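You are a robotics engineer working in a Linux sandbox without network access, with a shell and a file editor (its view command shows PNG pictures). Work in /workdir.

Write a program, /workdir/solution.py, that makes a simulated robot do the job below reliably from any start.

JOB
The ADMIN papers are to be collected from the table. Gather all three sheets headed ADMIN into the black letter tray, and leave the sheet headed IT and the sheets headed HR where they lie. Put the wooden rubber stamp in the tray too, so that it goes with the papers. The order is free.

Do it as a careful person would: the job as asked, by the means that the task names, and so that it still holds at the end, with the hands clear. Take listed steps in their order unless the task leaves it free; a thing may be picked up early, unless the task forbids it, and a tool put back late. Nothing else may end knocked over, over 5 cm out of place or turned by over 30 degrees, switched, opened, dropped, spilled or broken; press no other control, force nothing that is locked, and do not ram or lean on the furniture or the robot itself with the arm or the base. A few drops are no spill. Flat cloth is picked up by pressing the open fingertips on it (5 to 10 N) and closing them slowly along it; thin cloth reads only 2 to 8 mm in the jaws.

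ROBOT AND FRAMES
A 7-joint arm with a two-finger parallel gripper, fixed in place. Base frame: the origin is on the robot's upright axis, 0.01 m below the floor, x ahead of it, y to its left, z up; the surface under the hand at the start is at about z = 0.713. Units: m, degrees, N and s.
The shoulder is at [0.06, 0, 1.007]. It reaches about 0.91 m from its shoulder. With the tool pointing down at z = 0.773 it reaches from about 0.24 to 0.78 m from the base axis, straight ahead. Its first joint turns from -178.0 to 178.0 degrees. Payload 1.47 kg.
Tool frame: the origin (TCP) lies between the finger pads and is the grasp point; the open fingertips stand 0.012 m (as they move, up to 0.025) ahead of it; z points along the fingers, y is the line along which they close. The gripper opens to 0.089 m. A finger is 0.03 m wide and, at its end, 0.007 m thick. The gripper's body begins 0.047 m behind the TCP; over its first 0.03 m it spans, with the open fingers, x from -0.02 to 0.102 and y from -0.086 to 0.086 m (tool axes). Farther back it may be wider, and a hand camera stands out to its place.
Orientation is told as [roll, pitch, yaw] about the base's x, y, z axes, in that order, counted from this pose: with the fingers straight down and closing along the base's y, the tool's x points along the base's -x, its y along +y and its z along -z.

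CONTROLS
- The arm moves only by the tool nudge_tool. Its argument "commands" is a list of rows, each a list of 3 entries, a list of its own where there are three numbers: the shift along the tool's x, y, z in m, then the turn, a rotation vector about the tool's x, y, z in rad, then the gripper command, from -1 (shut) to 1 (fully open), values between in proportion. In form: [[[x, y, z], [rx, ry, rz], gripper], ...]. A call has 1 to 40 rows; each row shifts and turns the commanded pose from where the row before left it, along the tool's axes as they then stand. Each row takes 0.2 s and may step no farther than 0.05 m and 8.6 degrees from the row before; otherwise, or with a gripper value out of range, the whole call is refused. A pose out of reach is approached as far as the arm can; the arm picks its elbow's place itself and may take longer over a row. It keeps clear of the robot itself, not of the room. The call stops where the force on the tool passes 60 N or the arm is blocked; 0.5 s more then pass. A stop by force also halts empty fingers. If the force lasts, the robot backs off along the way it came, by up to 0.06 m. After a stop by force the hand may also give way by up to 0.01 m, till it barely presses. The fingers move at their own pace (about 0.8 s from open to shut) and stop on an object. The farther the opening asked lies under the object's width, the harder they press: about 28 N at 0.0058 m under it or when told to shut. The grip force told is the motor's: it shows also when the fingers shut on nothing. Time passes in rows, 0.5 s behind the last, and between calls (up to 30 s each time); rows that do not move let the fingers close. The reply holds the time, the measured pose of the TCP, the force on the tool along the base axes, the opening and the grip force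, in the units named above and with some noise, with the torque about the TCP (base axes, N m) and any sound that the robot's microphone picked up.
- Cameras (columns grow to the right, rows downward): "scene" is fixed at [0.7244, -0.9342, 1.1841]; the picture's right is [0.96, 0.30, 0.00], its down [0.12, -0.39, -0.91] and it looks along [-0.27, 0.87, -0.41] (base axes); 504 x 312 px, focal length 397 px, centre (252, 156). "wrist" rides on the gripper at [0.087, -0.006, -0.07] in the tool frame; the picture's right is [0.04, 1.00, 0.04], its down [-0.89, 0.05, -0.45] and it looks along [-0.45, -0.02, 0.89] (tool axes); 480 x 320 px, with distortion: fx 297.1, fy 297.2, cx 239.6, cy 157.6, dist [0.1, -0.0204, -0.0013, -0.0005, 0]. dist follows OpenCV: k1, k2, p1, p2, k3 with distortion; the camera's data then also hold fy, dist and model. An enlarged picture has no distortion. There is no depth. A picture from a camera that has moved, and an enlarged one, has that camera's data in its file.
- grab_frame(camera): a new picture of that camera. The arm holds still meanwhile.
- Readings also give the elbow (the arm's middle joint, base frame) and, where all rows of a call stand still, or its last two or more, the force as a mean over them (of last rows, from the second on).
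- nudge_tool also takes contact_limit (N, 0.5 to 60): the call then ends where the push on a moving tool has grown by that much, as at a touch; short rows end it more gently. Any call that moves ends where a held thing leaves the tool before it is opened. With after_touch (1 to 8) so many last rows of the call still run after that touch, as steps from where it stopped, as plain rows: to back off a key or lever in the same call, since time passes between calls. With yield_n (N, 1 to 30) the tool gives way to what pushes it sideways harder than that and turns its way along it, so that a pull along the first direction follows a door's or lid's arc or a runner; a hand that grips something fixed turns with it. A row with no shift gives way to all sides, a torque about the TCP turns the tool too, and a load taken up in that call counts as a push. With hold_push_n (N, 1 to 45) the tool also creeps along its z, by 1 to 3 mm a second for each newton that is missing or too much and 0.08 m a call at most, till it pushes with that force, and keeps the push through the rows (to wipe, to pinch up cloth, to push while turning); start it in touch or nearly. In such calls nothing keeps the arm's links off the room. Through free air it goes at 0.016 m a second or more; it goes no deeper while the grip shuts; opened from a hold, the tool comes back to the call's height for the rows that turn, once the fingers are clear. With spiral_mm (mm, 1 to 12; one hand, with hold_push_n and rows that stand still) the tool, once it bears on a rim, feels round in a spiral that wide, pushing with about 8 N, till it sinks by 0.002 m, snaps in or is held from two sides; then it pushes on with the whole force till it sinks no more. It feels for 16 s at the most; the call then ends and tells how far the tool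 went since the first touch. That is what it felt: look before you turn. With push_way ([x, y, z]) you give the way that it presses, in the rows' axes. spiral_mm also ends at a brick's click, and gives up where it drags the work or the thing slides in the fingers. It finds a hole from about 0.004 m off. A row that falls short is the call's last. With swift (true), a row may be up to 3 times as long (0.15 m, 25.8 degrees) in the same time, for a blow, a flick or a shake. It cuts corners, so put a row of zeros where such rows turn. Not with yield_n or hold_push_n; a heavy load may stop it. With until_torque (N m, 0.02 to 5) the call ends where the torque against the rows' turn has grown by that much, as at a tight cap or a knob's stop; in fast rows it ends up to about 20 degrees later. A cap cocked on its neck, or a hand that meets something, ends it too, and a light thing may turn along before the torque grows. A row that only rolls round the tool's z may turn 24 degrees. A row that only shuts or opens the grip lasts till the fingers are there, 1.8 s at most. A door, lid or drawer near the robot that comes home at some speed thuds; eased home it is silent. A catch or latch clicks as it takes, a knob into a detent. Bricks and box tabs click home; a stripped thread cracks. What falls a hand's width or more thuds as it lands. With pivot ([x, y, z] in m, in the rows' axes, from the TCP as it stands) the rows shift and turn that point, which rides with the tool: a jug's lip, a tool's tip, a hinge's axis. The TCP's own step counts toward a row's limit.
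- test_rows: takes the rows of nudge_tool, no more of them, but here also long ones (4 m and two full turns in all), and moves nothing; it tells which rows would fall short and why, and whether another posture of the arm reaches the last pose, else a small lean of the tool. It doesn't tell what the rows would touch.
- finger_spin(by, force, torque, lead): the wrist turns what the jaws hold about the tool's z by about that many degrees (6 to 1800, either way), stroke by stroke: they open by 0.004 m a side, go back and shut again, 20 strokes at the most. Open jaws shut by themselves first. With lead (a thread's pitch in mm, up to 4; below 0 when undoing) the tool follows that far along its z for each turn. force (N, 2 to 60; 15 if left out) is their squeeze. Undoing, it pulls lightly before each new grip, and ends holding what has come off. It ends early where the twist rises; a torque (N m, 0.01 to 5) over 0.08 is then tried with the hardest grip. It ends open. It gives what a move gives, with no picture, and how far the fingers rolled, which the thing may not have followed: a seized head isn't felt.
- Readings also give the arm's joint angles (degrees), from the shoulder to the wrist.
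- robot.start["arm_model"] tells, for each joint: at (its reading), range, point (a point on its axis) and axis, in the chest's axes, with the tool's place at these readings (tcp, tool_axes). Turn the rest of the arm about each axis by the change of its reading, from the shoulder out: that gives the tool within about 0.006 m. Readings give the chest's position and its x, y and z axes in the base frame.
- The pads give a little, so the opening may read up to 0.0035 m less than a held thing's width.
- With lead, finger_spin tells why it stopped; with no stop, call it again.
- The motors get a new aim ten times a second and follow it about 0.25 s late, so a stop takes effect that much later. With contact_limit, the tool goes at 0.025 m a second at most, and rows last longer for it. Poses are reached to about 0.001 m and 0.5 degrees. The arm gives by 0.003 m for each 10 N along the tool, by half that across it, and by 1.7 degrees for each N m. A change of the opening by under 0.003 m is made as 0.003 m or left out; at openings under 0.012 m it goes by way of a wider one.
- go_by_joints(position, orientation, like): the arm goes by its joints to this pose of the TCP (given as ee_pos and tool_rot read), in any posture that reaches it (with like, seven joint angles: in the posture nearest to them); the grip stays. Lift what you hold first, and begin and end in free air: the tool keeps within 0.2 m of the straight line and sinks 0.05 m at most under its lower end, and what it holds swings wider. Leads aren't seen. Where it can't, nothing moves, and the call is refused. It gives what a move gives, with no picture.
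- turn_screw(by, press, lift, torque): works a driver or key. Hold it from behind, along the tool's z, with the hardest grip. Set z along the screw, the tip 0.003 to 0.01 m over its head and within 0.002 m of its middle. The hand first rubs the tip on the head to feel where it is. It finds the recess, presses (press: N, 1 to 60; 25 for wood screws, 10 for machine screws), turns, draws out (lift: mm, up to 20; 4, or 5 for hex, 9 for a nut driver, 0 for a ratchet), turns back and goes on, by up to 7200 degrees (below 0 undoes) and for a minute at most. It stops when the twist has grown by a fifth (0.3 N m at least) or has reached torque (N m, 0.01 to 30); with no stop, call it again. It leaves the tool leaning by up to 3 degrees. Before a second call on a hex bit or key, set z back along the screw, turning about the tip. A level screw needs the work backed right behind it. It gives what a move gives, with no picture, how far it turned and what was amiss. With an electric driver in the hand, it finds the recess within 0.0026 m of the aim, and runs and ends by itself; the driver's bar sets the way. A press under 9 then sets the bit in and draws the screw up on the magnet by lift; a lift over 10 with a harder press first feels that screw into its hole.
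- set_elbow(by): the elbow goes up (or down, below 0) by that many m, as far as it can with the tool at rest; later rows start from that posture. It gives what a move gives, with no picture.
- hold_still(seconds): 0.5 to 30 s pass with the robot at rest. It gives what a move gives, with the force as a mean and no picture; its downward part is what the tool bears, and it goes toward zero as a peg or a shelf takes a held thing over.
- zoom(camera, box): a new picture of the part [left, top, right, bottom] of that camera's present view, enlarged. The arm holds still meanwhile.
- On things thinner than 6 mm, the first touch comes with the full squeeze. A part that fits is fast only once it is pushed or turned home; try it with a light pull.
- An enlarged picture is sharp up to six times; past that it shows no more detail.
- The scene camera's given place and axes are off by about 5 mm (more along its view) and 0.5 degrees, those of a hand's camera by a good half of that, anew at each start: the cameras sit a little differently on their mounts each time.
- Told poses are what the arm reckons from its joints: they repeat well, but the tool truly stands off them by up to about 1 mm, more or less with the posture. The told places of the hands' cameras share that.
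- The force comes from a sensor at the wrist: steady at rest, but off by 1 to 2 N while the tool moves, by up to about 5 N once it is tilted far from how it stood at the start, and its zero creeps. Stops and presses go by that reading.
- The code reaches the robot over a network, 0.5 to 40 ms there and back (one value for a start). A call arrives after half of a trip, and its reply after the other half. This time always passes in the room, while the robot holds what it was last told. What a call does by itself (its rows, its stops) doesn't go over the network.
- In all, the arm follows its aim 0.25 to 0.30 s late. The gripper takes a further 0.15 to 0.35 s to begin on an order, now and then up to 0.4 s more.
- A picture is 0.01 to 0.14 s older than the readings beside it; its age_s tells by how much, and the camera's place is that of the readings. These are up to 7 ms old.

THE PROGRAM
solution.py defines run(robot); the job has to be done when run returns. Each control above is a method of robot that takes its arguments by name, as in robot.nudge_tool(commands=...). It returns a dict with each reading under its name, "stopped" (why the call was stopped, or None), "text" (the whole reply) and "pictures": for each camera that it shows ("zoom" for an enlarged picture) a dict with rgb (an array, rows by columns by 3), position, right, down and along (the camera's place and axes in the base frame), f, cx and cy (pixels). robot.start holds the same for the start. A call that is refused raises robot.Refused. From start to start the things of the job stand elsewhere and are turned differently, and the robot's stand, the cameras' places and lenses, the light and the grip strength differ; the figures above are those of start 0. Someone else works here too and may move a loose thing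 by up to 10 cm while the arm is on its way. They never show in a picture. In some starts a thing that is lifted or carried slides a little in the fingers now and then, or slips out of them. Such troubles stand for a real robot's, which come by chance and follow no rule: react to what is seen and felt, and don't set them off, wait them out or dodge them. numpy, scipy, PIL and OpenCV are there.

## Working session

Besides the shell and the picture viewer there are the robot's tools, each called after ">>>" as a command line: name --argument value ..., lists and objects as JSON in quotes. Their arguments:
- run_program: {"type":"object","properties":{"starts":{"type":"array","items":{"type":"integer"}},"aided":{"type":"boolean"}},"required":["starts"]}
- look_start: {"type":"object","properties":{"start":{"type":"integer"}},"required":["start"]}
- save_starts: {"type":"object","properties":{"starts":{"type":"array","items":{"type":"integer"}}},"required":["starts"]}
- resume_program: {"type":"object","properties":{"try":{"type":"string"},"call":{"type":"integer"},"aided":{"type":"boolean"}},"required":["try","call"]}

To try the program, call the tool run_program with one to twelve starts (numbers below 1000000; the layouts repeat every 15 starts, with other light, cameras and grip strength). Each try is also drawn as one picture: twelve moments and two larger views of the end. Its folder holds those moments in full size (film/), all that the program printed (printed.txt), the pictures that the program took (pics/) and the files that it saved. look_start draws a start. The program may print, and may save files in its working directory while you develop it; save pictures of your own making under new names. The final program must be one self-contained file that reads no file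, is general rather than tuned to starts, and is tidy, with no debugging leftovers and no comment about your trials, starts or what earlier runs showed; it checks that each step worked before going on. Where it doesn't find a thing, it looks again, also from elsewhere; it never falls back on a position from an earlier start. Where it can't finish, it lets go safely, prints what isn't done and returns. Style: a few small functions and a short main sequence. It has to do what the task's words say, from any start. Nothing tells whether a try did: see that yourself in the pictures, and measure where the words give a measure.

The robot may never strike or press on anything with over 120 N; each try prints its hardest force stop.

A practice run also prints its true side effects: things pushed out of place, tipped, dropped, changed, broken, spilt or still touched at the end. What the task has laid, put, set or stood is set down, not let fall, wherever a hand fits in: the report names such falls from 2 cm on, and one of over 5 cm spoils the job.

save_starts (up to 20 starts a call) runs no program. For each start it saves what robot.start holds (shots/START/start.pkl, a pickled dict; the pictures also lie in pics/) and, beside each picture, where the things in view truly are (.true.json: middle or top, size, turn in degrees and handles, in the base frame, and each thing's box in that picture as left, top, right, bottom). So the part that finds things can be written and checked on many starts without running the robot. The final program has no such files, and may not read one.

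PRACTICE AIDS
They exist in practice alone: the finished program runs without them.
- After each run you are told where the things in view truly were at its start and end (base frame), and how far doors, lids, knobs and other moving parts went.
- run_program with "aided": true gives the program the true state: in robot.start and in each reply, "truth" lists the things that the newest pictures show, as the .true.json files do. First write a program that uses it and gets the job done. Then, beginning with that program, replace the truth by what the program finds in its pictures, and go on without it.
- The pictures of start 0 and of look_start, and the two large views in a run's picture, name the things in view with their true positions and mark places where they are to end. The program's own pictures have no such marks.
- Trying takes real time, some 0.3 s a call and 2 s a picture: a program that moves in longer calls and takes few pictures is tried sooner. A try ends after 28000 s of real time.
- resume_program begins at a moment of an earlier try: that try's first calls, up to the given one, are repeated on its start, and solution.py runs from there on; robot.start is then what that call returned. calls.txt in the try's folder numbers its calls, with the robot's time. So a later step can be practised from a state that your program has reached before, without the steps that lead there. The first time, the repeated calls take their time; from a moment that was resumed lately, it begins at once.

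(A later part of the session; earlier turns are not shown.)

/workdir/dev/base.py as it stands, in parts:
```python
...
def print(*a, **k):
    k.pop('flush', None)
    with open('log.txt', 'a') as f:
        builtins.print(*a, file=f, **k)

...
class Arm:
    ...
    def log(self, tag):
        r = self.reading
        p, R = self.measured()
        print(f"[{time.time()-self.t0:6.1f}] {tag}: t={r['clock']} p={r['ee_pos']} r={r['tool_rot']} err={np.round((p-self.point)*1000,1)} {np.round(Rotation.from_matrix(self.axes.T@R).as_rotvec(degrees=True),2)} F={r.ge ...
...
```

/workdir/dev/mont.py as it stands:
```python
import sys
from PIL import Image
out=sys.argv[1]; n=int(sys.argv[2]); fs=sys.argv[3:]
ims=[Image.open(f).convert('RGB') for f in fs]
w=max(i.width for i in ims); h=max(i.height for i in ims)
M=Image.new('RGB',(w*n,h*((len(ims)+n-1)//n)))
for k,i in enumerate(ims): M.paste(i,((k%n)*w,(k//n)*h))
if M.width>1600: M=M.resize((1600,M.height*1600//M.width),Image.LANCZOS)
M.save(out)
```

View /workdir/v/a.png

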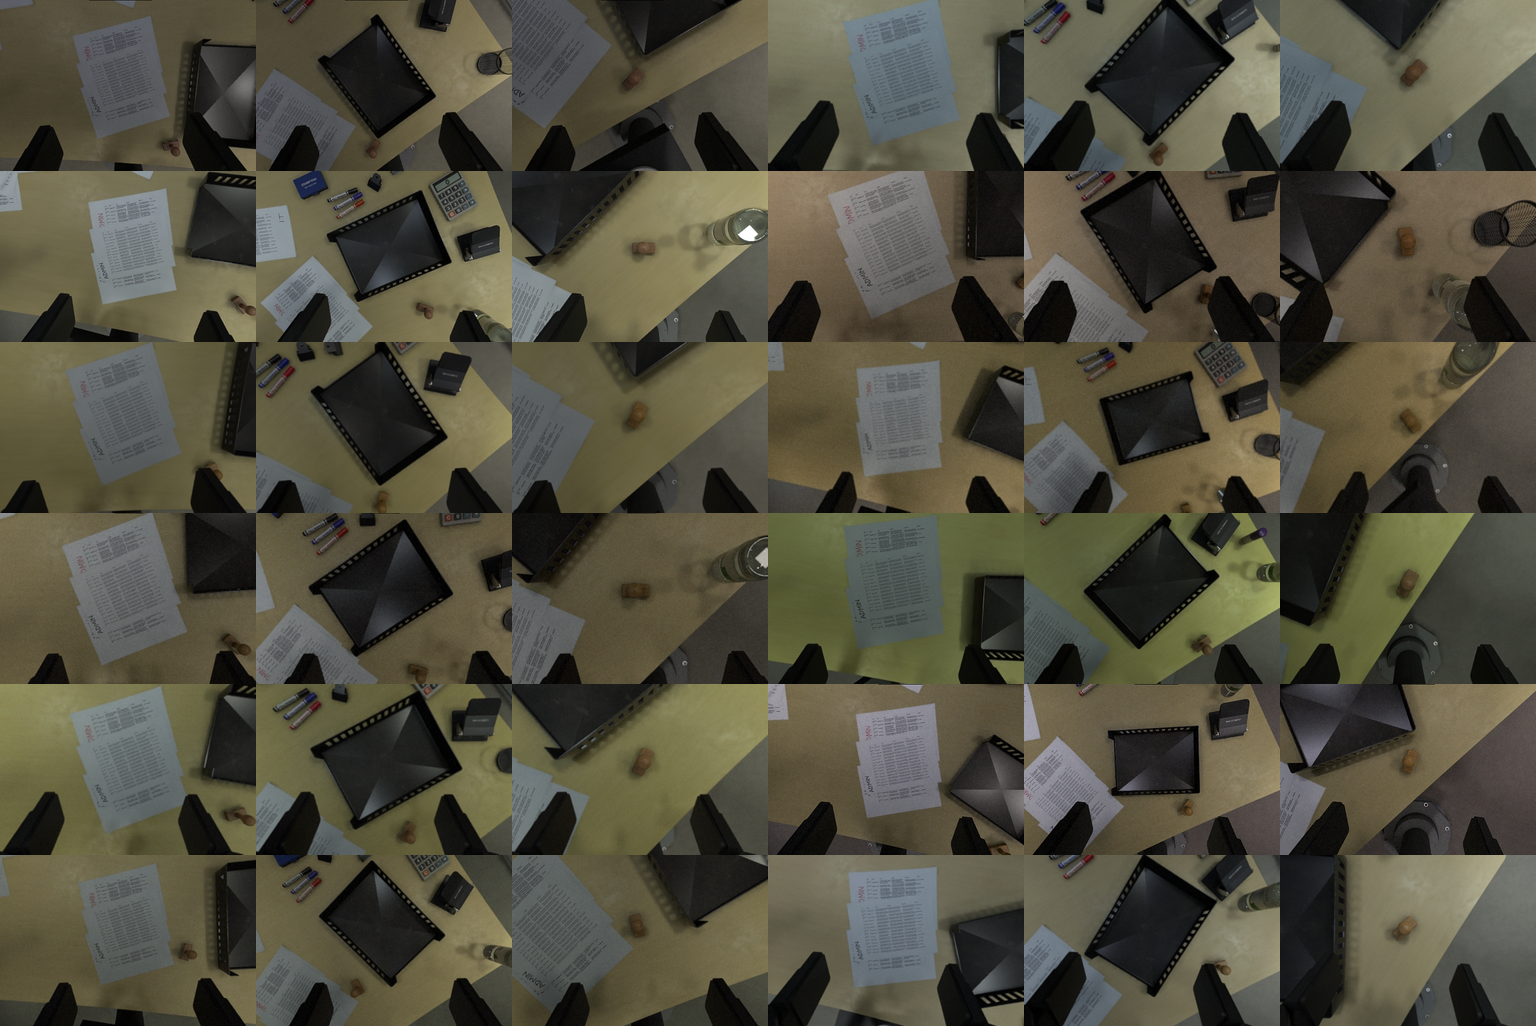

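```bash
cd /workdir; cat > dev/data.py <<'EOF'
import pickle,glob,numpy as np,cv2
def load(pattern='runs/008_*'):
    for d in sorted(glob.glob(pattern)):
        try: S=pickle.load(open(d+'/shots.pkl','rb'))
        except FileNotFoundError: continue
        yield d,S
def pic(r): return list(r['pictures'].values())[0]
def thing(r,name): return [t for t in r['truth'] if t['name']==name]
def proj(cam,P):
    d=np.asarray(P,float)-cam['position']; z=d@cam['along']; x=d@cam['right']/z; y=d@cam['down']/z
    k1,k2,p1,p2,k3=cam.get('dist',np.zeros(5)); r=x*x+y*y; g=1+k1*r+k2*r*r
    return np.stack([cam['cx']+cam['f']*(x*g+2*p1*x*y+p2*(r+2*x*x)),cam['cy']+cam.get('fy',cam['f'])*(y*g+p1*(r+2*y*y)+2*p2*x*y)],-1)
def doc_pose(t):
    oc = np.array(t["own_corners"])
    L = oc[3] - oc[0] + oc[2] - oc[1]; W = oc[1] - oc[0] + oc[2] - oc[3]
    return oc.mean(0), np.arctan2(L[1], L[0]) - np.pi / 2, np.linalg.norm(W) / 2, np.linalg.norm(L) / 2
def tile(ims,n,w=None,out='v/a.png'):
    ims=[np.dstack([i]*3) if i.ndim==2 else i for i in ims]
    ims=[i if i.dtype==np.uint8 else np.clip(np.nan_to_num(i.astype(float),nan=0.5)*255,0,255).astype(np.uint8) for i in ims]
    if w: ims=[cv2.resize(i,(w,w*i.shape[0]//i.shape[1]),interpolation=cv2.INTER_AREA) for i in ims]
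    H=max(i.shape[0] for i in ims)+2; W=max(i.shape[1] for i in ims)+2
    M=np.full((H*((len(ims)+n-1)//n),W*n,3),(0,0,160),np.uint8)
    for k,i in enumerate(ims): M[(k//n)*H:(k//n)*H+i.shape[0],(k%n)*W:(k%n)*W+i.shape[1]]=i
    cv2.imwrite(out,M[...,::-1])
EOF
python3 - <<'EOF'
import sys; sys.path.insert(0,'dev')
from data import *
np.set_printoptions(precision=2,suppress=True,linewidth=200)
ims=[]
def feat(rgb):
    L=np.log(cv2.GaussianBlur(rgb.astype(np.float32),(0,0),1.0)+4)
    return np.dstack([L[...,1],L[...,0]-L[...,1],L[...,2]-(L[...,0]+L[...,1])/2])
for d,S in load():
    T=S[0][1]; D=dict(S)
    out=d[-2:]
    for t in ('pile','tray','stamp'):
        p=pic(D[t]); F=feat(p['rgb']); X=F.reshape(-1,3)
        ref=np.median(X[X[:,2]<np.percentile(X[:,2],30)],0)
        for _ in range(3): ref=np.median(X[abs(X[:,2]-ref[2])<0.12],0)
        G=F-ref
        out+=f' {t}{ref}'
        if t=='pile':
            u,v=proj(p,thing(T,'document')[0]['centre']).astype(int); pp=np.median(G[v-8:v+8,u-8:u+8],(0,1))
        if t=='stamp':
            u,v=proj(p,thing(T,'rubber stamp')[0]['centre']).astype(int); ss=np.median(G[v-8:v+8,u-8:u+8],(0,1)); nz=G[v-50:v-35,u-8:u+8].std((0,1))
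            if int(d[-2:]) in (15,18,19,21,24,26): ims.append(G[...,1]/0.4+0.2)
        if t=='tray' and int(d[-2:]) in (15,18,19,21,24,26): ims+= [G[...,2]/0.8+0.2, G[...,0]/2+0.7]
    print(out,'paper',pp,'stamp',ss,'noise',nz)
tile(ims,6,250)
EOF
```

```text
15 pile[ 4.37  0.08 -0.32] tray[ 4.37  0.08 -0.32] stamp[ 4.35  0.08 -0.35] paper [ 0.14 -0.09  0.37] stamp [-0.42  0.24 -0.08] noise [0.14 0.01 0.01]
16 pile[ 4.74  0.01 -0.21] tray[ 4.72  0.01 -0.21] stamp[ 4.74  0.01 -0.21] paper [-0.   -0.13  0.33] stamp [-0.59  0.27 -0.3 ] noise [0.06 0.   0.01]
18 pile[ 4.71  0.05 -0.33] tray[ 4.72  0.05 -0.32] stamp[ 4.83  0.05 -0.35] paper [ 0.21 -0.12  0.38] stamp [-0.51  0.19 -0.08] noise [0.01 0.   0.  ]
19 pile[ 4.44  0.14 -0.31] tray[ 4.5   0.13 -0.29] stamp[ 4.5   0.13 -0.3 ] paper [ 0.24 -0.12  0.29] stamp [-0.43  0.23 -0.46] noise [0.03 0.01 0.01]
20 pile[ 4.55  0.06 -0.39] tray[ 4.58  0.06 -0.38] stamp[ 4.57  0.06 -0.39] paper [ 0.04 -0.1   0.42] stamp [-0.4   0.21 -0.39] noise [0.05 0.01 0.01]
21 pile[ 4.53  0.11 -0.43] tray[ 4.5   0.12 -0.44] stamp[ 4.54  0.13 -0.46] paper [ 0.21 -0.14  0.43] stamp [-0.33  0.14 -0.31] noise [0.05 0.01 0.01]
23 pile[ 4.49  0.09 -0.36] tray[ 4.49  0.09 -0.35] stamp[ 4.44  0.09 -0.36] paper [ 0.18 -0.11  0.37] stamp [-0.46  0.15 -0.31] noise [0.02 0.01 0.01]
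24 pile[ 4.63 -0.05 -0.47] tray[ 4.62 -0.04 -0.46] stamp[ 4.69 -0.04 -0.52] paper [-0.09 -0.07  0.49] stamp [-0.49  0.23 -0.02] noise [0.02 0.   0.01]
25 pile[ 4.69  0.02 -0.42] tray[ 4.62  0.02 -0.42] stamp[ 4.72  0.03 -0.43] paper [ 0.03 -0.1   0.47] stamp [-0.46  0.23 -0.14] noise [0.01 0.   0.01]
26 pile[ 4.46  0.1  -0.34] tray[ 4.61  0.1  -0.33] stamp[ 4.6   0.1  -0.34] paper [ 0.29 -0.09  0.4 ] stamp [-0.23  0.2  -0.38] noise [0.17 0.01 0.04]
27 pile[ 4.53  0.07 -0.38] tray[ 4.58  0.07 -0.37] stamp[ 4.53  0.07 -0.38] paper [ 0.03 -0.12  0.38] stamp [-0.5   0.2  -0.23] noise [0.01 0.01 0.01]
28 pile[ 4.64  0.03 -0.22] tray[ 4.65  0.03 -0.22] stamp[ 4.81  0.03 -0.25] paper [ 0.15 -0.12  0.34] stamp [-0.41  0.18 -0.28] noise [0.01 0.   0.  ]
```

View /workdir/v/a.png

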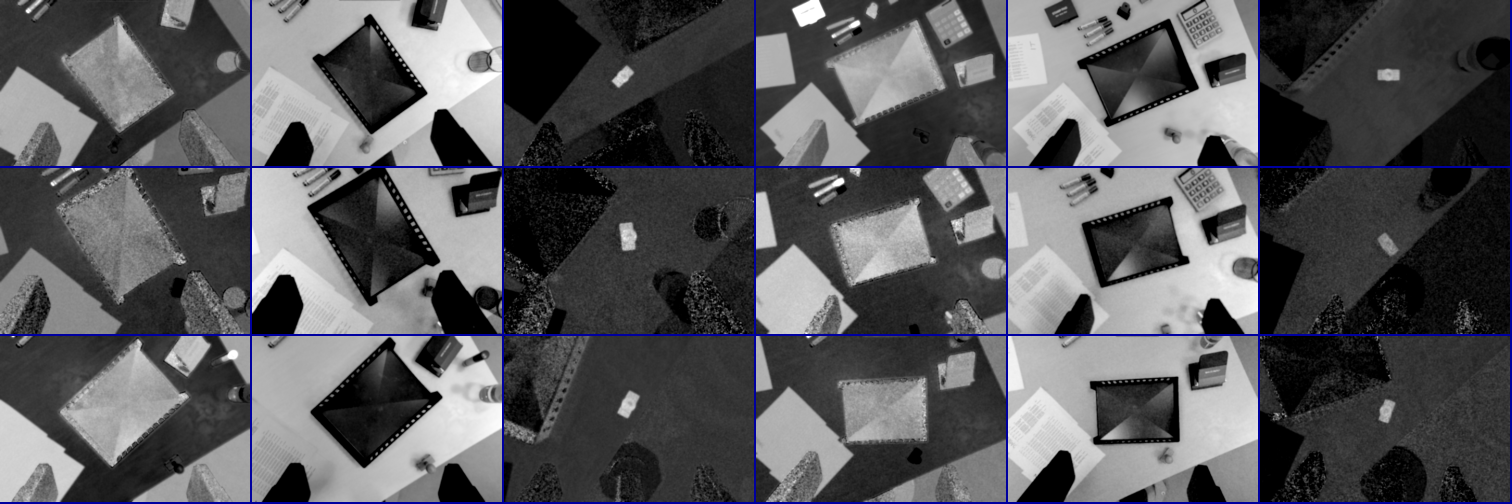

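```bash
cd /workdir; cat > dev/p1_arm.py <<'EOF'
"""Gather the three ADMIN sheets and the rubber stamp into the letter tray.

The hand's camera finds everything from above. A sheet is pinched up across its middle, so
that it hangs like a tent and spreads out again as it is lowered. The stamp goes on top.
"""
from typing import NamedTuple

import cv2
import numpy as np
from scipy import ndimage
from scipy.optimize import least_squares
from scipy.spatial.transform import Rotation

UP = np.array([0.0, 0.0, 1.0])
TOOL_DOWN = np.diag([-1.0, 1.0, -1.0])

# The robot (m).
SHOULDER = np.array([0.06, 0.0, 1.007])
ARM_SPAN, HAND_LENGTH, WRIST_OFFSET = 0.643, 0.247, 0.076
FULL_OPEN, TIP_LENGTH = 0.089, 0.025

# The things: plausible widths (m), and proportions as multiples of the width.
SHEET_COUNT = 3
SHEET_WIDTHS, SHEET_LENGTH = np.arange(0.18, 0.245, 0.005), 1.414
TRAY_WIDTHS, TRAY_LENGTH, TRAY_HEIGHT = np.arange(0.20, 0.33, 0.005), 1.35, 0.255


class Unfinished(Exception):
    """A step could not be done."""


# ---------------------------------------------------------------- geometry

def turn_z(angle):
    return Rotation.from_rotvec(angle * UP).as_matrix()


def polar(point):
    """Bearing and level distance of a point from the shoulder."""
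    x, y = np.moveaxis(point - SHOULDER, -1, 0)[:2]
    return np.arctan2(y, x), np.hypot(x, y)


def at_height(point, z):
    return np.array([point[0], point[1], z])


class Rect(NamedTuple):
    """A level rectangle; yaw is the direction of its width."""
    centre: np.ndarray
    yaw: float
    width: float
    length: float

    def point(self, across, along):
        axes = turn_z(self.yaw)
        return (self.centre + np.multiply.outer(across, axes[:, 0])
                + np.multiply.outer(along, axes[:, 1]))

    def grid(self, pixel):
        """Points that cover it, ordered like a picture taken from above."""
        across = np.arange(-self.width / 2, self.width / 2, pixel)
        along = np.arange(self.length / 2, -self.length / 2, -pixel)
        return self.point(*np.meshgrid(across, along))

    def outside(self, points):
        """How far points lie beyond its border; below zero within it."""
        local = abs((points - self.centre) @ turn_z(self.yaw))
        return np.maximum(local[..., 0] - self.width / 2, local[..., 1] - self.length / 2)


def leaning_axes(bearing, roll, lean):
    """Tool axes rolled about the vertical (pi: camera on the far side) and leaning outward."""
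    return Rotation.from_euler("ZYZ", [bearing, -lean, roll]).as_matrix() @ TOOL_DOWN


def reaching_pose(target, yaw, offset=(0, 0, 0), pitch=0.0):
    """Pose that puts a point of the tool's frame on target, leaning only as reach demands."""
    bearing = polar(target)[0]
    pitched = Rotation.from_euler("y", pitch).as_matrix()
    for lean in np.arange(0, 1.0, 0.005):
        axes = leaning_axes(bearing, yaw - bearing, lean) @ pitched
        point = target - axes @ offset
        flange = point - HAND_LENGTH * axes[:, 2] - SHOULDER
        aside = np.linalg.norm(np.cross(flange, axes[:, 2])) - WRIST_OFFSET
        if np.hypot(aside, flange @ axes[:, 2]) < ARM_SPAN:
            break
    return point, axes

EOF
cat > dev/p2_see.py <<'EOF'

# ---------------------------------------------------------------- pictures

def log_colours(picture):
    """Brightness, redness and blueness of each pixel, on a logarithmic scale."""
    smooth = cv2.GaussianBlur(picture["rgb"].astype(np.float32), (0, 0), 0.8)
    red, green, blue = np.moveaxis(np.log(smooth + 4), -1, 0)
    return np.dstack([green, red - green, blue - (red + green) / 2])


def table_colour(pictures):
    """The colour of the table, which is the yellowest large surface."""
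    colours = np.concatenate([log_colours(picture).reshape(-1, 3) for picture in pictures])
    colour = np.percentile(colours, 10, axis=0)
    for _ in range(3):
        colour = np.median(colours[abs(colours[:, 2] - colour[2]) < 0.1], axis=0)
    return colour


class View:
    """A picture with its camera; colours are told against the table's, NaN where unseen."""

    def __init__(self, picture, reference):
        self.picture = picture
        self.colours = (log_colours(picture) - reference).astype(np.float32)
        self.correct(np.zeros(6))

    def correct(self, error):
        """Apply a shift and a turn, in the camera's own axes, to its told pose."""
        told = np.column_stack([self.picture[key] for key in ("right", "down", "along")])
        self.position = self.picture["position"] + told @ error[:3]
        self.axes = told @ Rotation.from_rotvec(error[3:]).as_matrix()

    def pixels(self, points):
        local = (points - self.position) @ self.axes
        x, y = np.clip(np.moveaxis(local, -1, 0)[:2] / np.maximum(local[..., 2], 1e-3), -1.5, 1.5)
        k1, k2, p1, p2, k3 = self.picture.get("dist", np.zeros(5))
        r2 = x * x + y * y
        gain = 1 + r2 * (k1 + r2 * (k2 + r2 * k3))
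        u = x * gain + 2 * p1 * x * y + p2 * (r2 + 2 * x * x)
        v = y * gain + 2 * p2 * x * y + p1 * (r2 + 2 * y * y)
        focal = [self.picture["f"], self.picture.get("fy", self.picture["f"])]
        return np.stack([u, v], -1) * focal + [self.picture["cx"], self.picture["cy"]]

    def hide(self, corners):
        """Mark what lies behind a convex body as unseen."""
        outline = cv2.convexHull(self.pixels(corners).astype(np.int32))
        cv2.fillConvexPoly(self.colours, outline, (np.nan,) * 3)

    def at(self, grid):
        """Colours seen at a grid of points."""
        return cv2.remap(self.colours, self.pixels(grid).astype(np.float32), None,
                         cv2.INTER_LINEAR, borderValue=(np.nan,) * 3)


def is_table(colours):
    return (colours[..., 0] > -0.8) & (abs(colours[..., 1]) < 0.07) & (abs(colours[..., 2]) < 0.15)


def is_paper(colours):
    return (colours[..., 0] > -0.6) & (colours[..., 2] > 0.17)


def is_black(colours):
    return colours[..., 0] < -0.9


def is_stamp(colours):
    bright, red, blue = np.moveaxis(colours, -1, 0)
    return (bright > -1.3) & (red > 0.09) & (red < 0.5) & (blue < 0.15)


def agreed(views, grid, kind):
    """Grid points that are of a kind in all the views that show them."""
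    colours = np.array([view.at(grid) for view in views])
    unseen = np.isnan(colours[..., 0])
    return (kind(colours) | unseen).all(0) & ~unseen.all(0)


def table_height(views, area):
    """The height, near that of the area, at which the views agree best on where paper lies."""
    def mismatch(z):
        colours = np.array([view.at(area.grid(0.008) + z * UP) for view in views])
        paper = np.where(np.isnan(colours[..., 0]), np.nan, is_paper(colours))
        return np.nanmean(abs(np.diff(paper, axis=0)))
    return area.centre[2] + min(np.arange(-0.16, 0.16, 0.004), key=mismatch)


def calibrate(views, centre):
    """The camera's mounting error and the table's height, from views all round some paper."""
    grid = Rect(centre, 0, 0.55, 0.55).grid(0.003)

    def paper(view, rise):
        colours = view.at(grid + rise * UP)
        tint = np.clip(colours[..., 2] / 0.2 - 0.35, 0, 1)
        return cv2.GaussianBlur(np.where(colours[..., 0] > -0.7, tint, np.nan), (7, 7), 1.5)

    def residuals(scaled):
        for view in views:
            view.correct(spread[:6] * scaled[:6])
        maps = np.array([paper(view, spread[6] * scaled[6]) for view in views])
        return np.append(np.nan_to_num(maps - np.roll(maps, 1, axis=0)), 0.3 * scaled)

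    def slopes(scaled):
        return np.transpose([(residuals(scaled + step) - residuals(scaled - step)) / 0.2
                             for step in 0.1 * np.eye(7)])

    spread = np.array([0.003] * 3 + [0.005] * 3 + [0.01])
    found = spread * least_squares(residuals, np.zeros(7), slopes, max_nfev=12).x
    return found[:6], centre[2] + found[6]


# ---------------------------------------------------------------- shapes

def outlines(mask, grid, least_area):
    """Border points and corner points of each large enough region of a mask."""
    pixel = np.linalg.norm(grid[0, 1] - grid[0, 0])
    contours, _ = cv2.findContours(mask.astype(np.uint8), cv2.RETR_EXTERNAL, cv2.CHAIN_APPROX_NONE)
    for contour in contours:
        if cv2.contourArea(cv2.convexHull(contour)) * pixel ** 2 > least_area:
            corners = cv2.approxPolyDP(contour, 0.004 / pixel, True)
            yield [grid[points[:, 0, 1], points[:, 0, 0]] for points in (contour, corners)]


def on_border(rect, points, within=0.003):
    return abs(rect.outside(points)) < within


def snap(rect, border):
    """Shift, turn and scale a rectangle onto the border points that lie near its own."""
    def changed(by):
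        scale = 1 + by[3]
        return Rect(rect.centre + [by[0], by[1], 0], rect.yaw + by[2],
                    rect.width * scale, rect.length * scale)
    return changed(least_squares(lambda by: changed(by).outside(border), np.zeros(4),
                                 loss="arctan", f_scale=0.003, x_scale=[0.002, 0.002, 0.01, 0.01],
                                 max_nfev=30).x)


def rectangles(border, corners, widths, aspect):
    """Rectangles of a given shape that share a side and a corner with an outline."""
    for first, second in zip(corners, np.roll(corners, -1, axis=0)):
        side = second - first
        if np.linalg.norm(side) < 0.04:
            continue
        yaw = np.arctan2(side[1], side[0])
        for corner, way in ((first, 1), (second, -1)):
            for turn, half in ((0, [way, aspect, 0]), (np.pi / 2, [way * aspect, 1, 0])):
                sizes = [Rect(corner + turn_z(yaw) @ half * w / 2, yaw + turn, w, w * aspect)
                         for w in widths]
                rect = snap(max(sizes, key=lambda r: on_border(r, border, 0.005).sum()), border)
                if widths[0] < rect.width < widths[-1]:
                    yield rect


def tray_in(view, near):
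    """The rim of the tray in a view from above it, or None. near lies on the table."""
    rim = 0.065
    grid = Rect(near + rim * UP, 0, 0.75, 0.75).grid(0.002)
    best, found = 0.45, None
    for border, corners in outlines(is_black(view.at(grid)), grid, 0.04):
        for rect in rectangles(border, corners, TRAY_WIDTHS, TRAY_LENGTH):
            share = on_border(rect, border).sum() * 0.002 / (2 * rect.width + 2 * rect.length)
            if share > best:
                best, found = share, rect
    if found is None:
        return None
    above = view.position[2] - near[2]
    scale = above / (above - rim + TRAY_HEIGHT * found.width)
    return Rect(view.position + scale * (found.centre - view.position), found.yaw,
                scale * found.width, scale * found.length)


def sheets_in(view, near):
    """The sheets that make up the outline of the paper round a point on the table."""
    grid = Rect(near, 0, 0.7, 0.7).grid(0.002)
    sheets = []
    for border, corners in outlines(ndimage.binary_opening(is_paper(view.at(grid))), grid, 0.035):
        fits = [rect for rect in rectangles(border, corners, SHEET_WIDTHS, SHEET_LENGTH)
                if (rect.outside(border) < -0.006).sum() < 5]
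        while fits:
            best = max(fits, key=lambda rect: on_border(rect, border).sum())
            if on_border(best, border).sum() < 45:
                break
            sheets.append(best)
            border = border[~on_border(best, border, 0.004)]
    return sheets


def ink_on(view, sheet):
    """How much darker than blank paper each square millimetre of a sheet is."""
    bright = np.nan_to_num(view.at(sheet.grid(0.001))[..., 0], nan=-1)
    return cv2.morphologyEx(bright, cv2.MORPH_BLACKHAT, np.ones((13, 13)))


def covered(view, sheet):
    """Ink along the long edges: only the print of a sheet on top of this one reaches there."""
    ink = ink_on(view, sheet)[20:-20]
    return max(ink[:, 3:7].mean(), ink[:, -7:-3].mean())
EOF
cat > dev/t1.py <<'EOF'
import sys,time; sys.path.insert(0,'dev')
from data import *
exec(open('dev/p1_arm.py').read()+open('dev/p2_see.py').read())
np.set_printoptions(precision=1,suppress=True,linewidth=200)
import itertools
def mk(r,ref):
    v=View(pic(r),ref)
    if 'wrist' in r['pictures']:
        R=Rotation.from_euler('xyz',r['tool_rot'],degrees=True).as_matrix()@TOOL_DOWN
        for s in (1,-1):
            box=np.array(list(itertools.product((-0.02,0.019),(s*0.042,s*0.068),(-0.04,0.014))))
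            v.hide(r['ee_pos']+box@R.T)
    return v
if __name__=='__main__':
  ims=[];inks=[]
  for d,S in load():
    t0=time.time()
    T=S[0][1]; D=dict(S); tz=thing(T,'rubber stamp')[0]['foot_top_z'][0]
    sv=[r for t,r in S if t=='survey']; ref=table_colour([pic(r) for r in sv]); views=[mk(r,ref) for r in sv]
    area=Rect(np.array([0.45,0,T['ee_pos'][2]-0.33]),0,1.1,1.9)
    z=table_height(views,area)
    docs=thing(T,'document'); c=at_height(docs[1]['centre'],z)
    cv=[mk(r,ref) for t,r in S if t in('calib','pile')]
    raw=sheets_in(cv[-1],at_height(c,tz+0.001))
    err,z2=calibrate(cv,c); cv[-1].correct(err)
    sh=sheets_in(cv[-1],at_height(c,z2))
    def es(sh):
        o=[]
        for s in sh:
            k=int(np.argmin([np.linalg.norm(doc_pose(t)[0]-s.centre) for t in docs])); cc,y,w,l=doc_pose(docs[k])
            o.append((k,np.array([*(s.centre-cc)[:2]*1000,(np.degrees(s.yaw-y)+90)%180-90,(s.width-w)*1000,covered(cv[-1],s)*100])))
        return ' '.join(f'{k}{v}' for k,v in sorted(o,key=lambda a:a[0]))
    tv=mk(D['tray'],ref); tv.correct(err); tt=thing(T,'tray')[0]
    tr=tray_in(tv,at_height(tt['top'],z2))
    print(d[-2:],'z',round((z-tz)*1000),round((z2-tz)*1000,1),'err',err*1000,'raw',es(raw[:1]),'tray',None if tr is None else np.array([*(tr.centre-tt['top'])[:2]*1000,(np.degrees(tr.yaw)-tt['yaw']+90)%180-90,(tr.width-tt['size'][0]*1.065)*1000]),round(time.time()-t0,1))
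    print('     ',es(sh))
    if len(ims)<4: ims.append(tv.colours[...,0]/3+0.8)
    top=min(sh,key=lambda s:covered(cv[-1],s))
    if len(inks)<16:
        zv=mk(D['zoom'],ref); zv.correct(err)
        inks+=[1-3*ink_on(cv[-1],top),1-3*ink_on(zv,top)]
  tile(ims,4,300,'v/b.png'); tile(inks,8,180)
EOF
python3 dev/t1.py
```

```text
Traceback (most recent call last):
  File "/workdir/dev/t1.py", line 19, in <module>
    sv=[r for t,r in S if t=='survey']; ref=table_colour([pic(r) for r in sv]); views=[mk(r,ref) for r in sv]
                                                                                       ~~^^^^^^^
  File "/workdir/dev/t1.py", line 9, in mk
    R=Rotation.from_euler('xyz',r['tool_rot'],degrees=True).as_matrix()@TOOL_DOWN
                                ~^^^^^^^^^^^^
KeyError: 'tool_rot'
```

View /workdir/v/a.png

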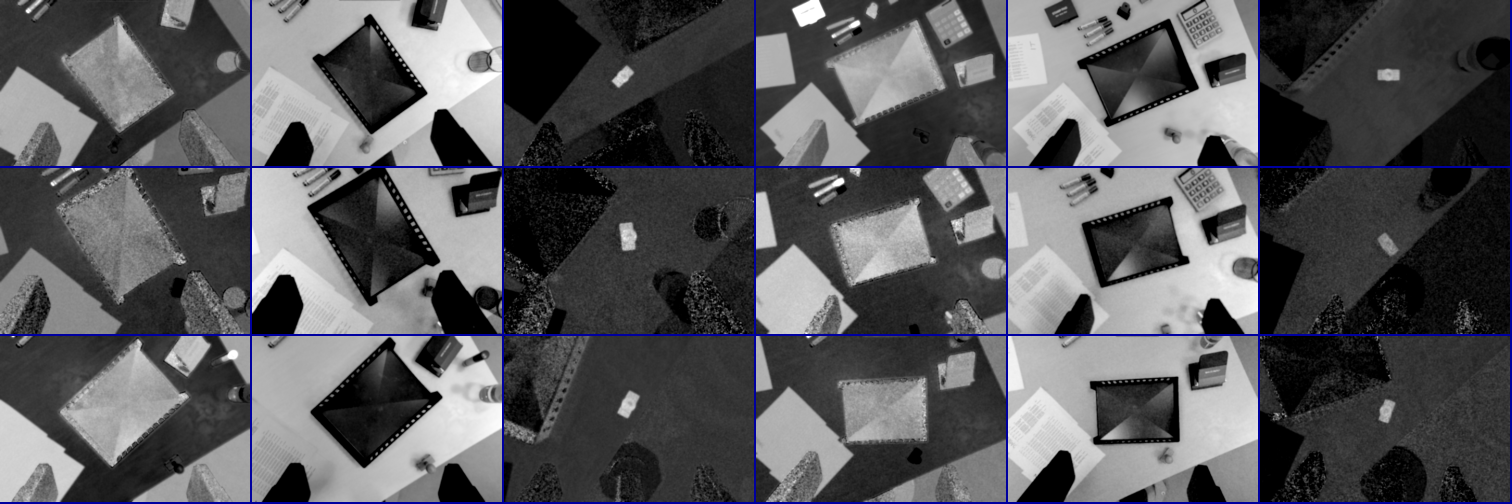

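View /workdir/v/b.png

```text
The path /workdir/v/b.png does not exist. Please provide a valid path.
```

```bash
cd /workdir; python3 - <<'EOF'
s=open('dev/t1.py').read()
s=s.replace("""        R=Rotation.from_euler('xyz',r['tool_rot'],degrees=True).as_matrix()@TOOL_DOWN
""","""        R0=Rotation.from_euler('xyz',T['tool_rot'],degrees=True).as_matrix()@TOOL_DOWN
        w=View(T['pictures']['wrist'],ref); M=v.axes@w.axes.T; R=M@R0; P=v.position+M@(T['ee_pos']-w.position)
""").replace("r['ee_pos']+box","P+box")
open('dev/t1.py','w').write(s)
EOF
python3 dev/t1.py && python3 dev/mont.py v/c.png 1 v/a.png v/b.png
```

```text
15 z -4 2.9 err [ 0.4  2.1 -2.9  0.5  1.  -1.4] raw 2[1.1 2.9 0.1 1.3 4. ] tray [-1.6  0.4  0.5 -5. ] 2.7
      0[-0.1  0.3  0.2  0.3  2.8] 2[-0.2  2.   0.1  1.8  3.8]
16 z -5 1.3 err [  0.3  -0.   -2.6  -2.2   4.5 -13.1] raw 2[ 0.5  0.1 -0.3 -1.3  3.3] tray [-0.8 -3.   0.4 -6.3] 3.3
      0[ 1.4 -3.4  0.5 -1.1  2.1] 2[-0.3 -1.1  0.6 -0.5  3.2]
18 z -2 2.4 err [ -5.4   1.   -6.2  -1.6   0.1 -11.1] raw 2[ 1.1 -5.7 -0.1  1.3  3.3] tray [-2.4 -1.1  0.5 -3.4] 3.1
      0[-1.5 -2.   0.6  2.7  2.6] 2[-1.1  0.7  0.6  3.1  3.4]
19 z -1 2.3 err [ 2.2  3.1 -2.9 -1.6 -0.5  1.7] raw 0[ 4.3  1.6 -0.1  0.2  7. ] tray [ 1.1  0.5 -0.7 -2.9] 3.3
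      0[ 0.2 -0.5 -0.2  0.9  2.5] 0[30.3 47.6 89.7  4.6  6.8] 2[-26.2 -69.8  89.1 -15.5   7.1]
20 z -2 1.7 err [ 1.9 -0.  -0.9 -0.1 -2.  -1.7] raw 2[ 0.4 -0.7 -0.4  1.1  3.3] tray [-1.1 -0.5 -0.8 -6.4] 2.6
      0[ 0.4 -1.1 -0.3  1.   2.5] 2[ 0.5 -1.3 -0.2  1.1  3.4]
21 z 1 3.9 err [-0.6 -1.5 -2.5 -2.3  2.3  3.6] raw 2[-0.7  1.3 -0.2  4.3  2.6] tray [ 0.1  2.6 -0.2 -6.5] 2.7
      0[-0.8 -0.2 -0.1  2.6  2.9] 2[ 0.1 -0.  -0.3  3.7  3.6]
23 z 1 3.0 err [2.9 2.5 0.  3.5 5.2 3.6] raw 2[ 0.5  6.8 -0.2  1.7  4.7] tray [-0.4  0.2 -0.5 -4.5] 2.6
      0[ 0.8  0.1 -0.1 -0.5  3.2] 2[ 0.2  0.1 -0.4  1.   4.4]
24 z -2 2.9 err [ 2.3  1.3 -2.8 -4.5  0.5 -0.8] raw 0[-0.5  4.8 -0.1  1.1  7.4] tray [-2.   0.8  0.5 -3.9] 2.9
      0[-0.5  0.1 -0.1  1.7  3.1] 2[-0.2  1.4 -0.2  3.7  3.6]
25 z 2 3.3 err [ 0.1 -0.6  0.9  3.3 -1.3 -0.4] raw 2[-3.6  0.8 -0.2  1.5  3.6] tray [-1.5  0.1  0.2 -8.6] 2.4
      0[56.5 12.  89.8  2.4  4.5] 2[-1.5  0.1 -0.3  0.2  3. ]
26 z -9 0.2 err [ 2.3  0.6 -2.3 -0.8 -0.7 -5.9] raw 2[-0.2  0.2 -0.   0.7  4.1] tray [-0.2 -1.3  0.3 -5.2] 2.8
      0[ 1.3 -1.9  0.3 -0.   2.6] 1[ 1.1 -1.4 -0.4  1.9  1.4] 2[ 1.2 -0.8  0.3  1.1  4.1]
27 z -6 0.8 err [  2.   -2.1  -1.6  -2.9   5.9 -12. ] raw 2[-0.8  5.7 -0.   1.4  3.4] tray [ 1.   1.   0.6 -5.7] 3.0
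      0[ 0.7 -1.1  0.6  0.5  2.7] 2[0.4 1.8 0.8 1.7 3.7]
28 z 0 1.8 err [-1.8  4.1 -1.5  2.9 -4.4 -6.7] raw 2[ 3.9 -4.2  0.1  2.1  3.2] tray [ 0.3 -0.9 -0.  -4. ] 2.7
      0[ 33.1  46.8 -89.9   5.4   4.9] 2[0.4 0.4 0.3 2.7 3.2]
```

```bash
cd /workdir; python3 - <<'EOF'
s=open('dev/p2_see.py').read()
s=s[:s.index('# ---------------------------------------------------------------- shapes')]
s=s.replace("""        return np.append(np.nan_to_num(maps - np.roll(maps, 1, axis=0)), 0.3 * scaled)""","""        return np.append(np.nan_to_num(maps[:-1] - maps[-1]), 0.7 * scaled)""")
s+='''# ---------------------------------------------------------------- shapes

def grown(mask, pixels):
    return ndimage.distance_transform_edt(~mask) <= pixels if mask.any() else mask


def snap(rect, border):
    """Shift, turn and scale a rectangle onto the border points that lie near its own."""
    border = border[abs(rect.outside(border)) < 0.005]

    def changed(by):
        return Rect(rect.centre + [by[0], by[1], 0], rect.yaw + 8 * by[2],
                    rect.width * (1 + 8 * by[3]), rect.length * (1 + 8 * by[3]))
    return changed(least_squares(lambda by: np.append(changed(by).outside(border), by),
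                                 np.zeros(4), loss="soft_l1", f_scale=0.001).x)


def best_rectangle(area, edge, barred, widths, aspect):
    """The rectangle that follows the most edge and covers nothing barred, and that edge's length.

    edge and barred are maps on the grid of the square area.
    """
    def within(image, half, margin):
        return cv2.boxFilter(image, -1, (2 * (half + margin) + 1).tolist(), normalize=False,
                             borderType=cv2.BORDER_CONSTANT)
    grid, size = area.grid(PIXEL), len(edge)
    best = (-np.inf,)
    for degrees in range(180):
        turn = cv2.getRotationMatrix2D((size / 2, size / 2), -degrees, 1)
        gain, loss = (cv2.warpAffine(np.float32(image), turn, (size, size), borderValue=beyond)
                      for image, beyond in ((edge, 0), (barred, 1)))
        for width in widths:
            half = np.int32(np.round(np.array([1, aspect]) * width / 2 / PIXEL))
            score = within(gain, half, 1) - within(gain + loss, half, -2)
            _, peak, _, spot = cv2.minMaxLoc(score)
            best = max(best, (peak, degrees, width, spot))
    _, degrees, width, (column, row) = best
    rect = Rect(area.centre, np.radians(degrees), width, width * aspect)
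    rect = rect._replace(centre=rect.point((column - size / 2) * PIXEL, (size / 2 - row) * PIXEL))
    return snap(rect, grid[edge]), best[0] * PIXEL


def tray_in(view, near):
    """The rim of the tray in a view from above it, or None. near lies on the table."""
    rim = 0.065
    area = Rect(near + rim * UP, 0, 0.7, 0.7)
    colours = view.at(area.grid(PIXEL))
    black = ~grown(~grown(is_black(colours), 4), 4)
    table = is_table(colours) & ~black
    edge = black & grown(~black, 1.5) & grown(table, 4)
    rect, length = best_rectangle(area, edge, ~grown(~table, 15), TRAY_WIDTHS, TRAY_LENGTH)
    if length < 0.45:
        return None
    above = view.position[2] - near[2]
    scale = above / (above - rim + TRAY_HEIGHT * rect.width)
    return Rect(view.position + scale * (rect.centre - view.position), rect.yaw,
                scale * rect.width, scale * rect.length)


def sheets_in(view, near):
    """The sheets that make up the outline of the paper round a point on the table."""
    area = Rect(near, 0, 0.7, 0.7)
    colours = view.at(area.grid(PIXEL))
    paper = ndimage.binary_fill_holes(is_paper(colours))
    table = ndimage.binary_opening(is_table(colours) & ~paper, iterations=2)
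    edge = paper & grown(~paper, 1.5) & grown(table, 4)
    barred = 0.3 * table + 0.02 * ~paper
    sheets, widths, least = [], SHEET_WIDTHS, 0.3
    while len(sheets) < 6:
        sheet, length = best_rectangle(area, edge, barred, widths, SHEET_LENGTH)
        if length < least:
            break
        sheets.append(sheet)
        edge &= abs(sheet.outside(area.grid(PIXEL))) > 0.003
        widths, least = [sheets[0].width], 0.1
    return sheets


def ink_on(view, sheet):
    """How much darker than blank paper each square millimetre of a sheet is."""
    bright = np.nan_to_num(view.at(sheet.grid(0.001))[..., 0], nan=-1)
    return cv2.morphologyEx(bright, cv2.MORPH_BLACKHAT, np.ones((13, 13)))


def covered(view, sheet):
    """Ink along the long edges: only the print of a sheet on top of this one reaches there."""
    ink = ink_on(view, sheet)[20:-20]
    return max(ink[:, 3:7].mean(), ink[:, -7:-3].mean())
'''
open('dev/p2_see.py','w').write(s)
s=open('dev/p1_arm.py').read()
s=s.replace("np.arange(0.18, 0.245, 0.005)","np.arange(0.18, 0.245, 0.004)").replace("np.arange(0.20, 0.33, 0.005)","np.arange(0.20, 0.33, 0.004)")
s=s.replace("\n\n\nclass Unfinished","\n\nPIXEL = 0.002  # m, of the maps in which outlines are fitted\n\n\nclass Unfinished")
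open('dev/p1_arm.py','w').write(s)
s=open('dev/t1.py').read()
s=s.replace("calibrate(cv,c)","calibrate(views+cv,c)").replace("'raw',es(raw[:1]),","").replace("    raw=sheets_in(cv[-1],at_height(c,tz+0.001))\n","")
open('dev/t1.py','w').write(s)
EOF
python3 dev/t1.py && python3 dev/mont.py v/c.png 1 v/a.png v/b.png && python3 -c "
from PIL import Image
a=Image.open('v/c.png'); a.crop((0,0,a.width,a.height//2+205)).save('v/c.png')"
```

```text
15 z -4 2.0 err [ 4.6  2.7 -3.4  1.7 -6.5  3. ] tray [-1.9  0.   0.1 -5.1] 9.7
      0[-0.3  0.8  0.1  0.   1.9] 1[-0.2  1.3 -0.   0.9  0.9] 2[ 0.3  1.7 -0.2  1.8  3.8]
16 z -5 0.7 err [ 4.1 -0.2 -4.8 -2.5 -3.1 -1. ] tray [-0.7 -3.2 -0.3 -5.2] 8.4
      0[ 0.9 -2.  -0.1 -0.6  2. ] 1[ 0.4 -1.9  0.1 -0.2  0.7] 2[ 0.5 -2.  -0.1  0.1  3.2]
18 z -2 2.3 err [-3.1  1.4 -1.   0.1 -4.9  1.3] tray [-2.3 -1.  -0.2 -5.8] 8.8
      0[-1.  -0.5 -0.1 -0.1  1.5] 1[-1.2 -0.5 -0.  -0.1  0.7] 2[-1.6 -0.5 -0.2  0.8  3.4]
19 z -1 1.7 err [ 2.1  2.1  3.1 -2.3 -0.1 -0.7] tray [ 1.1  0.3 -0.6 -5.5] 9.1
      0[ 1.5 -0.5 -0.1 -1.8  1.9] 1[ 0.1 -0.5  0.1 -2.1  1.4] 2[-0.3 -0.5 -0.1 -1.2  4.1]
20 z -2 1.8 err [ 2.4  0.1 -1.4  0.2 -2.4 -5.1] tray [-0.7 -0.3 -0.5 -6. ] 8.5
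      0[ 0.4 -1.4 -0.   0.5  1.7] 1[ 0.2 -1.6  0.   0.4  0.9] 2[ 0.3 -1.1 -0.1  0.8  3.2]
21 z 1 1.2 err [-1.1 -0.  -0.6  1.2  3.2  1.5] tray [ 0.3  2.1 -0.1 -5.8] 8.3
      0[-0.4 -0.1  0.   2.1  2.6] 1[-0.7  0.3 -0.1  3.4  1.8] 2[ 0.6  0.4 -0.2  3.7  2.6]
23 z 1 2.3 err [1.9 1.1 0.3 1.6 7.2 1.9] tray [-0.1  0.1 -0.4 -4.6] 8.8
      0[ 1.  -0.  -0.  -0.9  2.6] 1[0.6 0.2 0.2 0.1 1.5] 2[ 0.5  0.1 -0.2  0.3  4.4]
24 z -2 2.4 err [ 1.9  1.2 -0.9 -4.1  1.2 -0.1] tray [-1.9  0.9  0.4 -5.4] 9.5
      0[-0.3  0.5 -0.1  0.5  2.3] 1[-0.5  0.1 -0.2  1.5  1.1] 2[-0.2  1.1 -0.2  2.4  3.6]
25 z 2 1.7 err [-0.2 -1.4 -4.9  2.1 -0.6 -2.8] tray [-1.4 -0.7  0.4 -6. ] 9.6
      0[-0.8 -0.8 -0.   1.6  2.5] 1[-0.8 -0.8 -0.1  2.3  1.5] 2[-0.1 -0.7 -0.1  2.6  2.9]
26 z -9 -0.0 err [ 3.9 -0.1 -3.8 -1.9 -4.   1. ] tray [-0.1 -1.5 -0.1 -5.3] 9.6
      0[ 1.1 -1.2 -0.1  0.2  1.9] 1[ 1.2 -1.2 -0.2  1.   1.2] 2[ 1.6 -1.3 -0.1  1.3  4.1]
27 z -6 1.1 err [ 4.9 -2.8 -2.8 -4.4 -0.2  1.2] tray [ 1.1  0.9 -0.2 -5.6] 8.7
      0[ 0.1  0.3 -0.1  0.2  2. ] 1[-0.2  0.5 -0.1  0.8  1.4] 2[ 0.6  0.9 -0.1  1.6  3.6]
28 z 0 1.1 err [ 0.2  2.8  1.8  1.5 -8.3 -0.9] tray [ 0.4 -1.1 -0.4 -6. ] 8.9
      0[ 0.6 -0.4 -0.  -0.   1.6] 1[ 0.2 -0.1 -0.   0.5  0.8] 2[ 0.3 -0.3 -0.   1.   3.2]
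```

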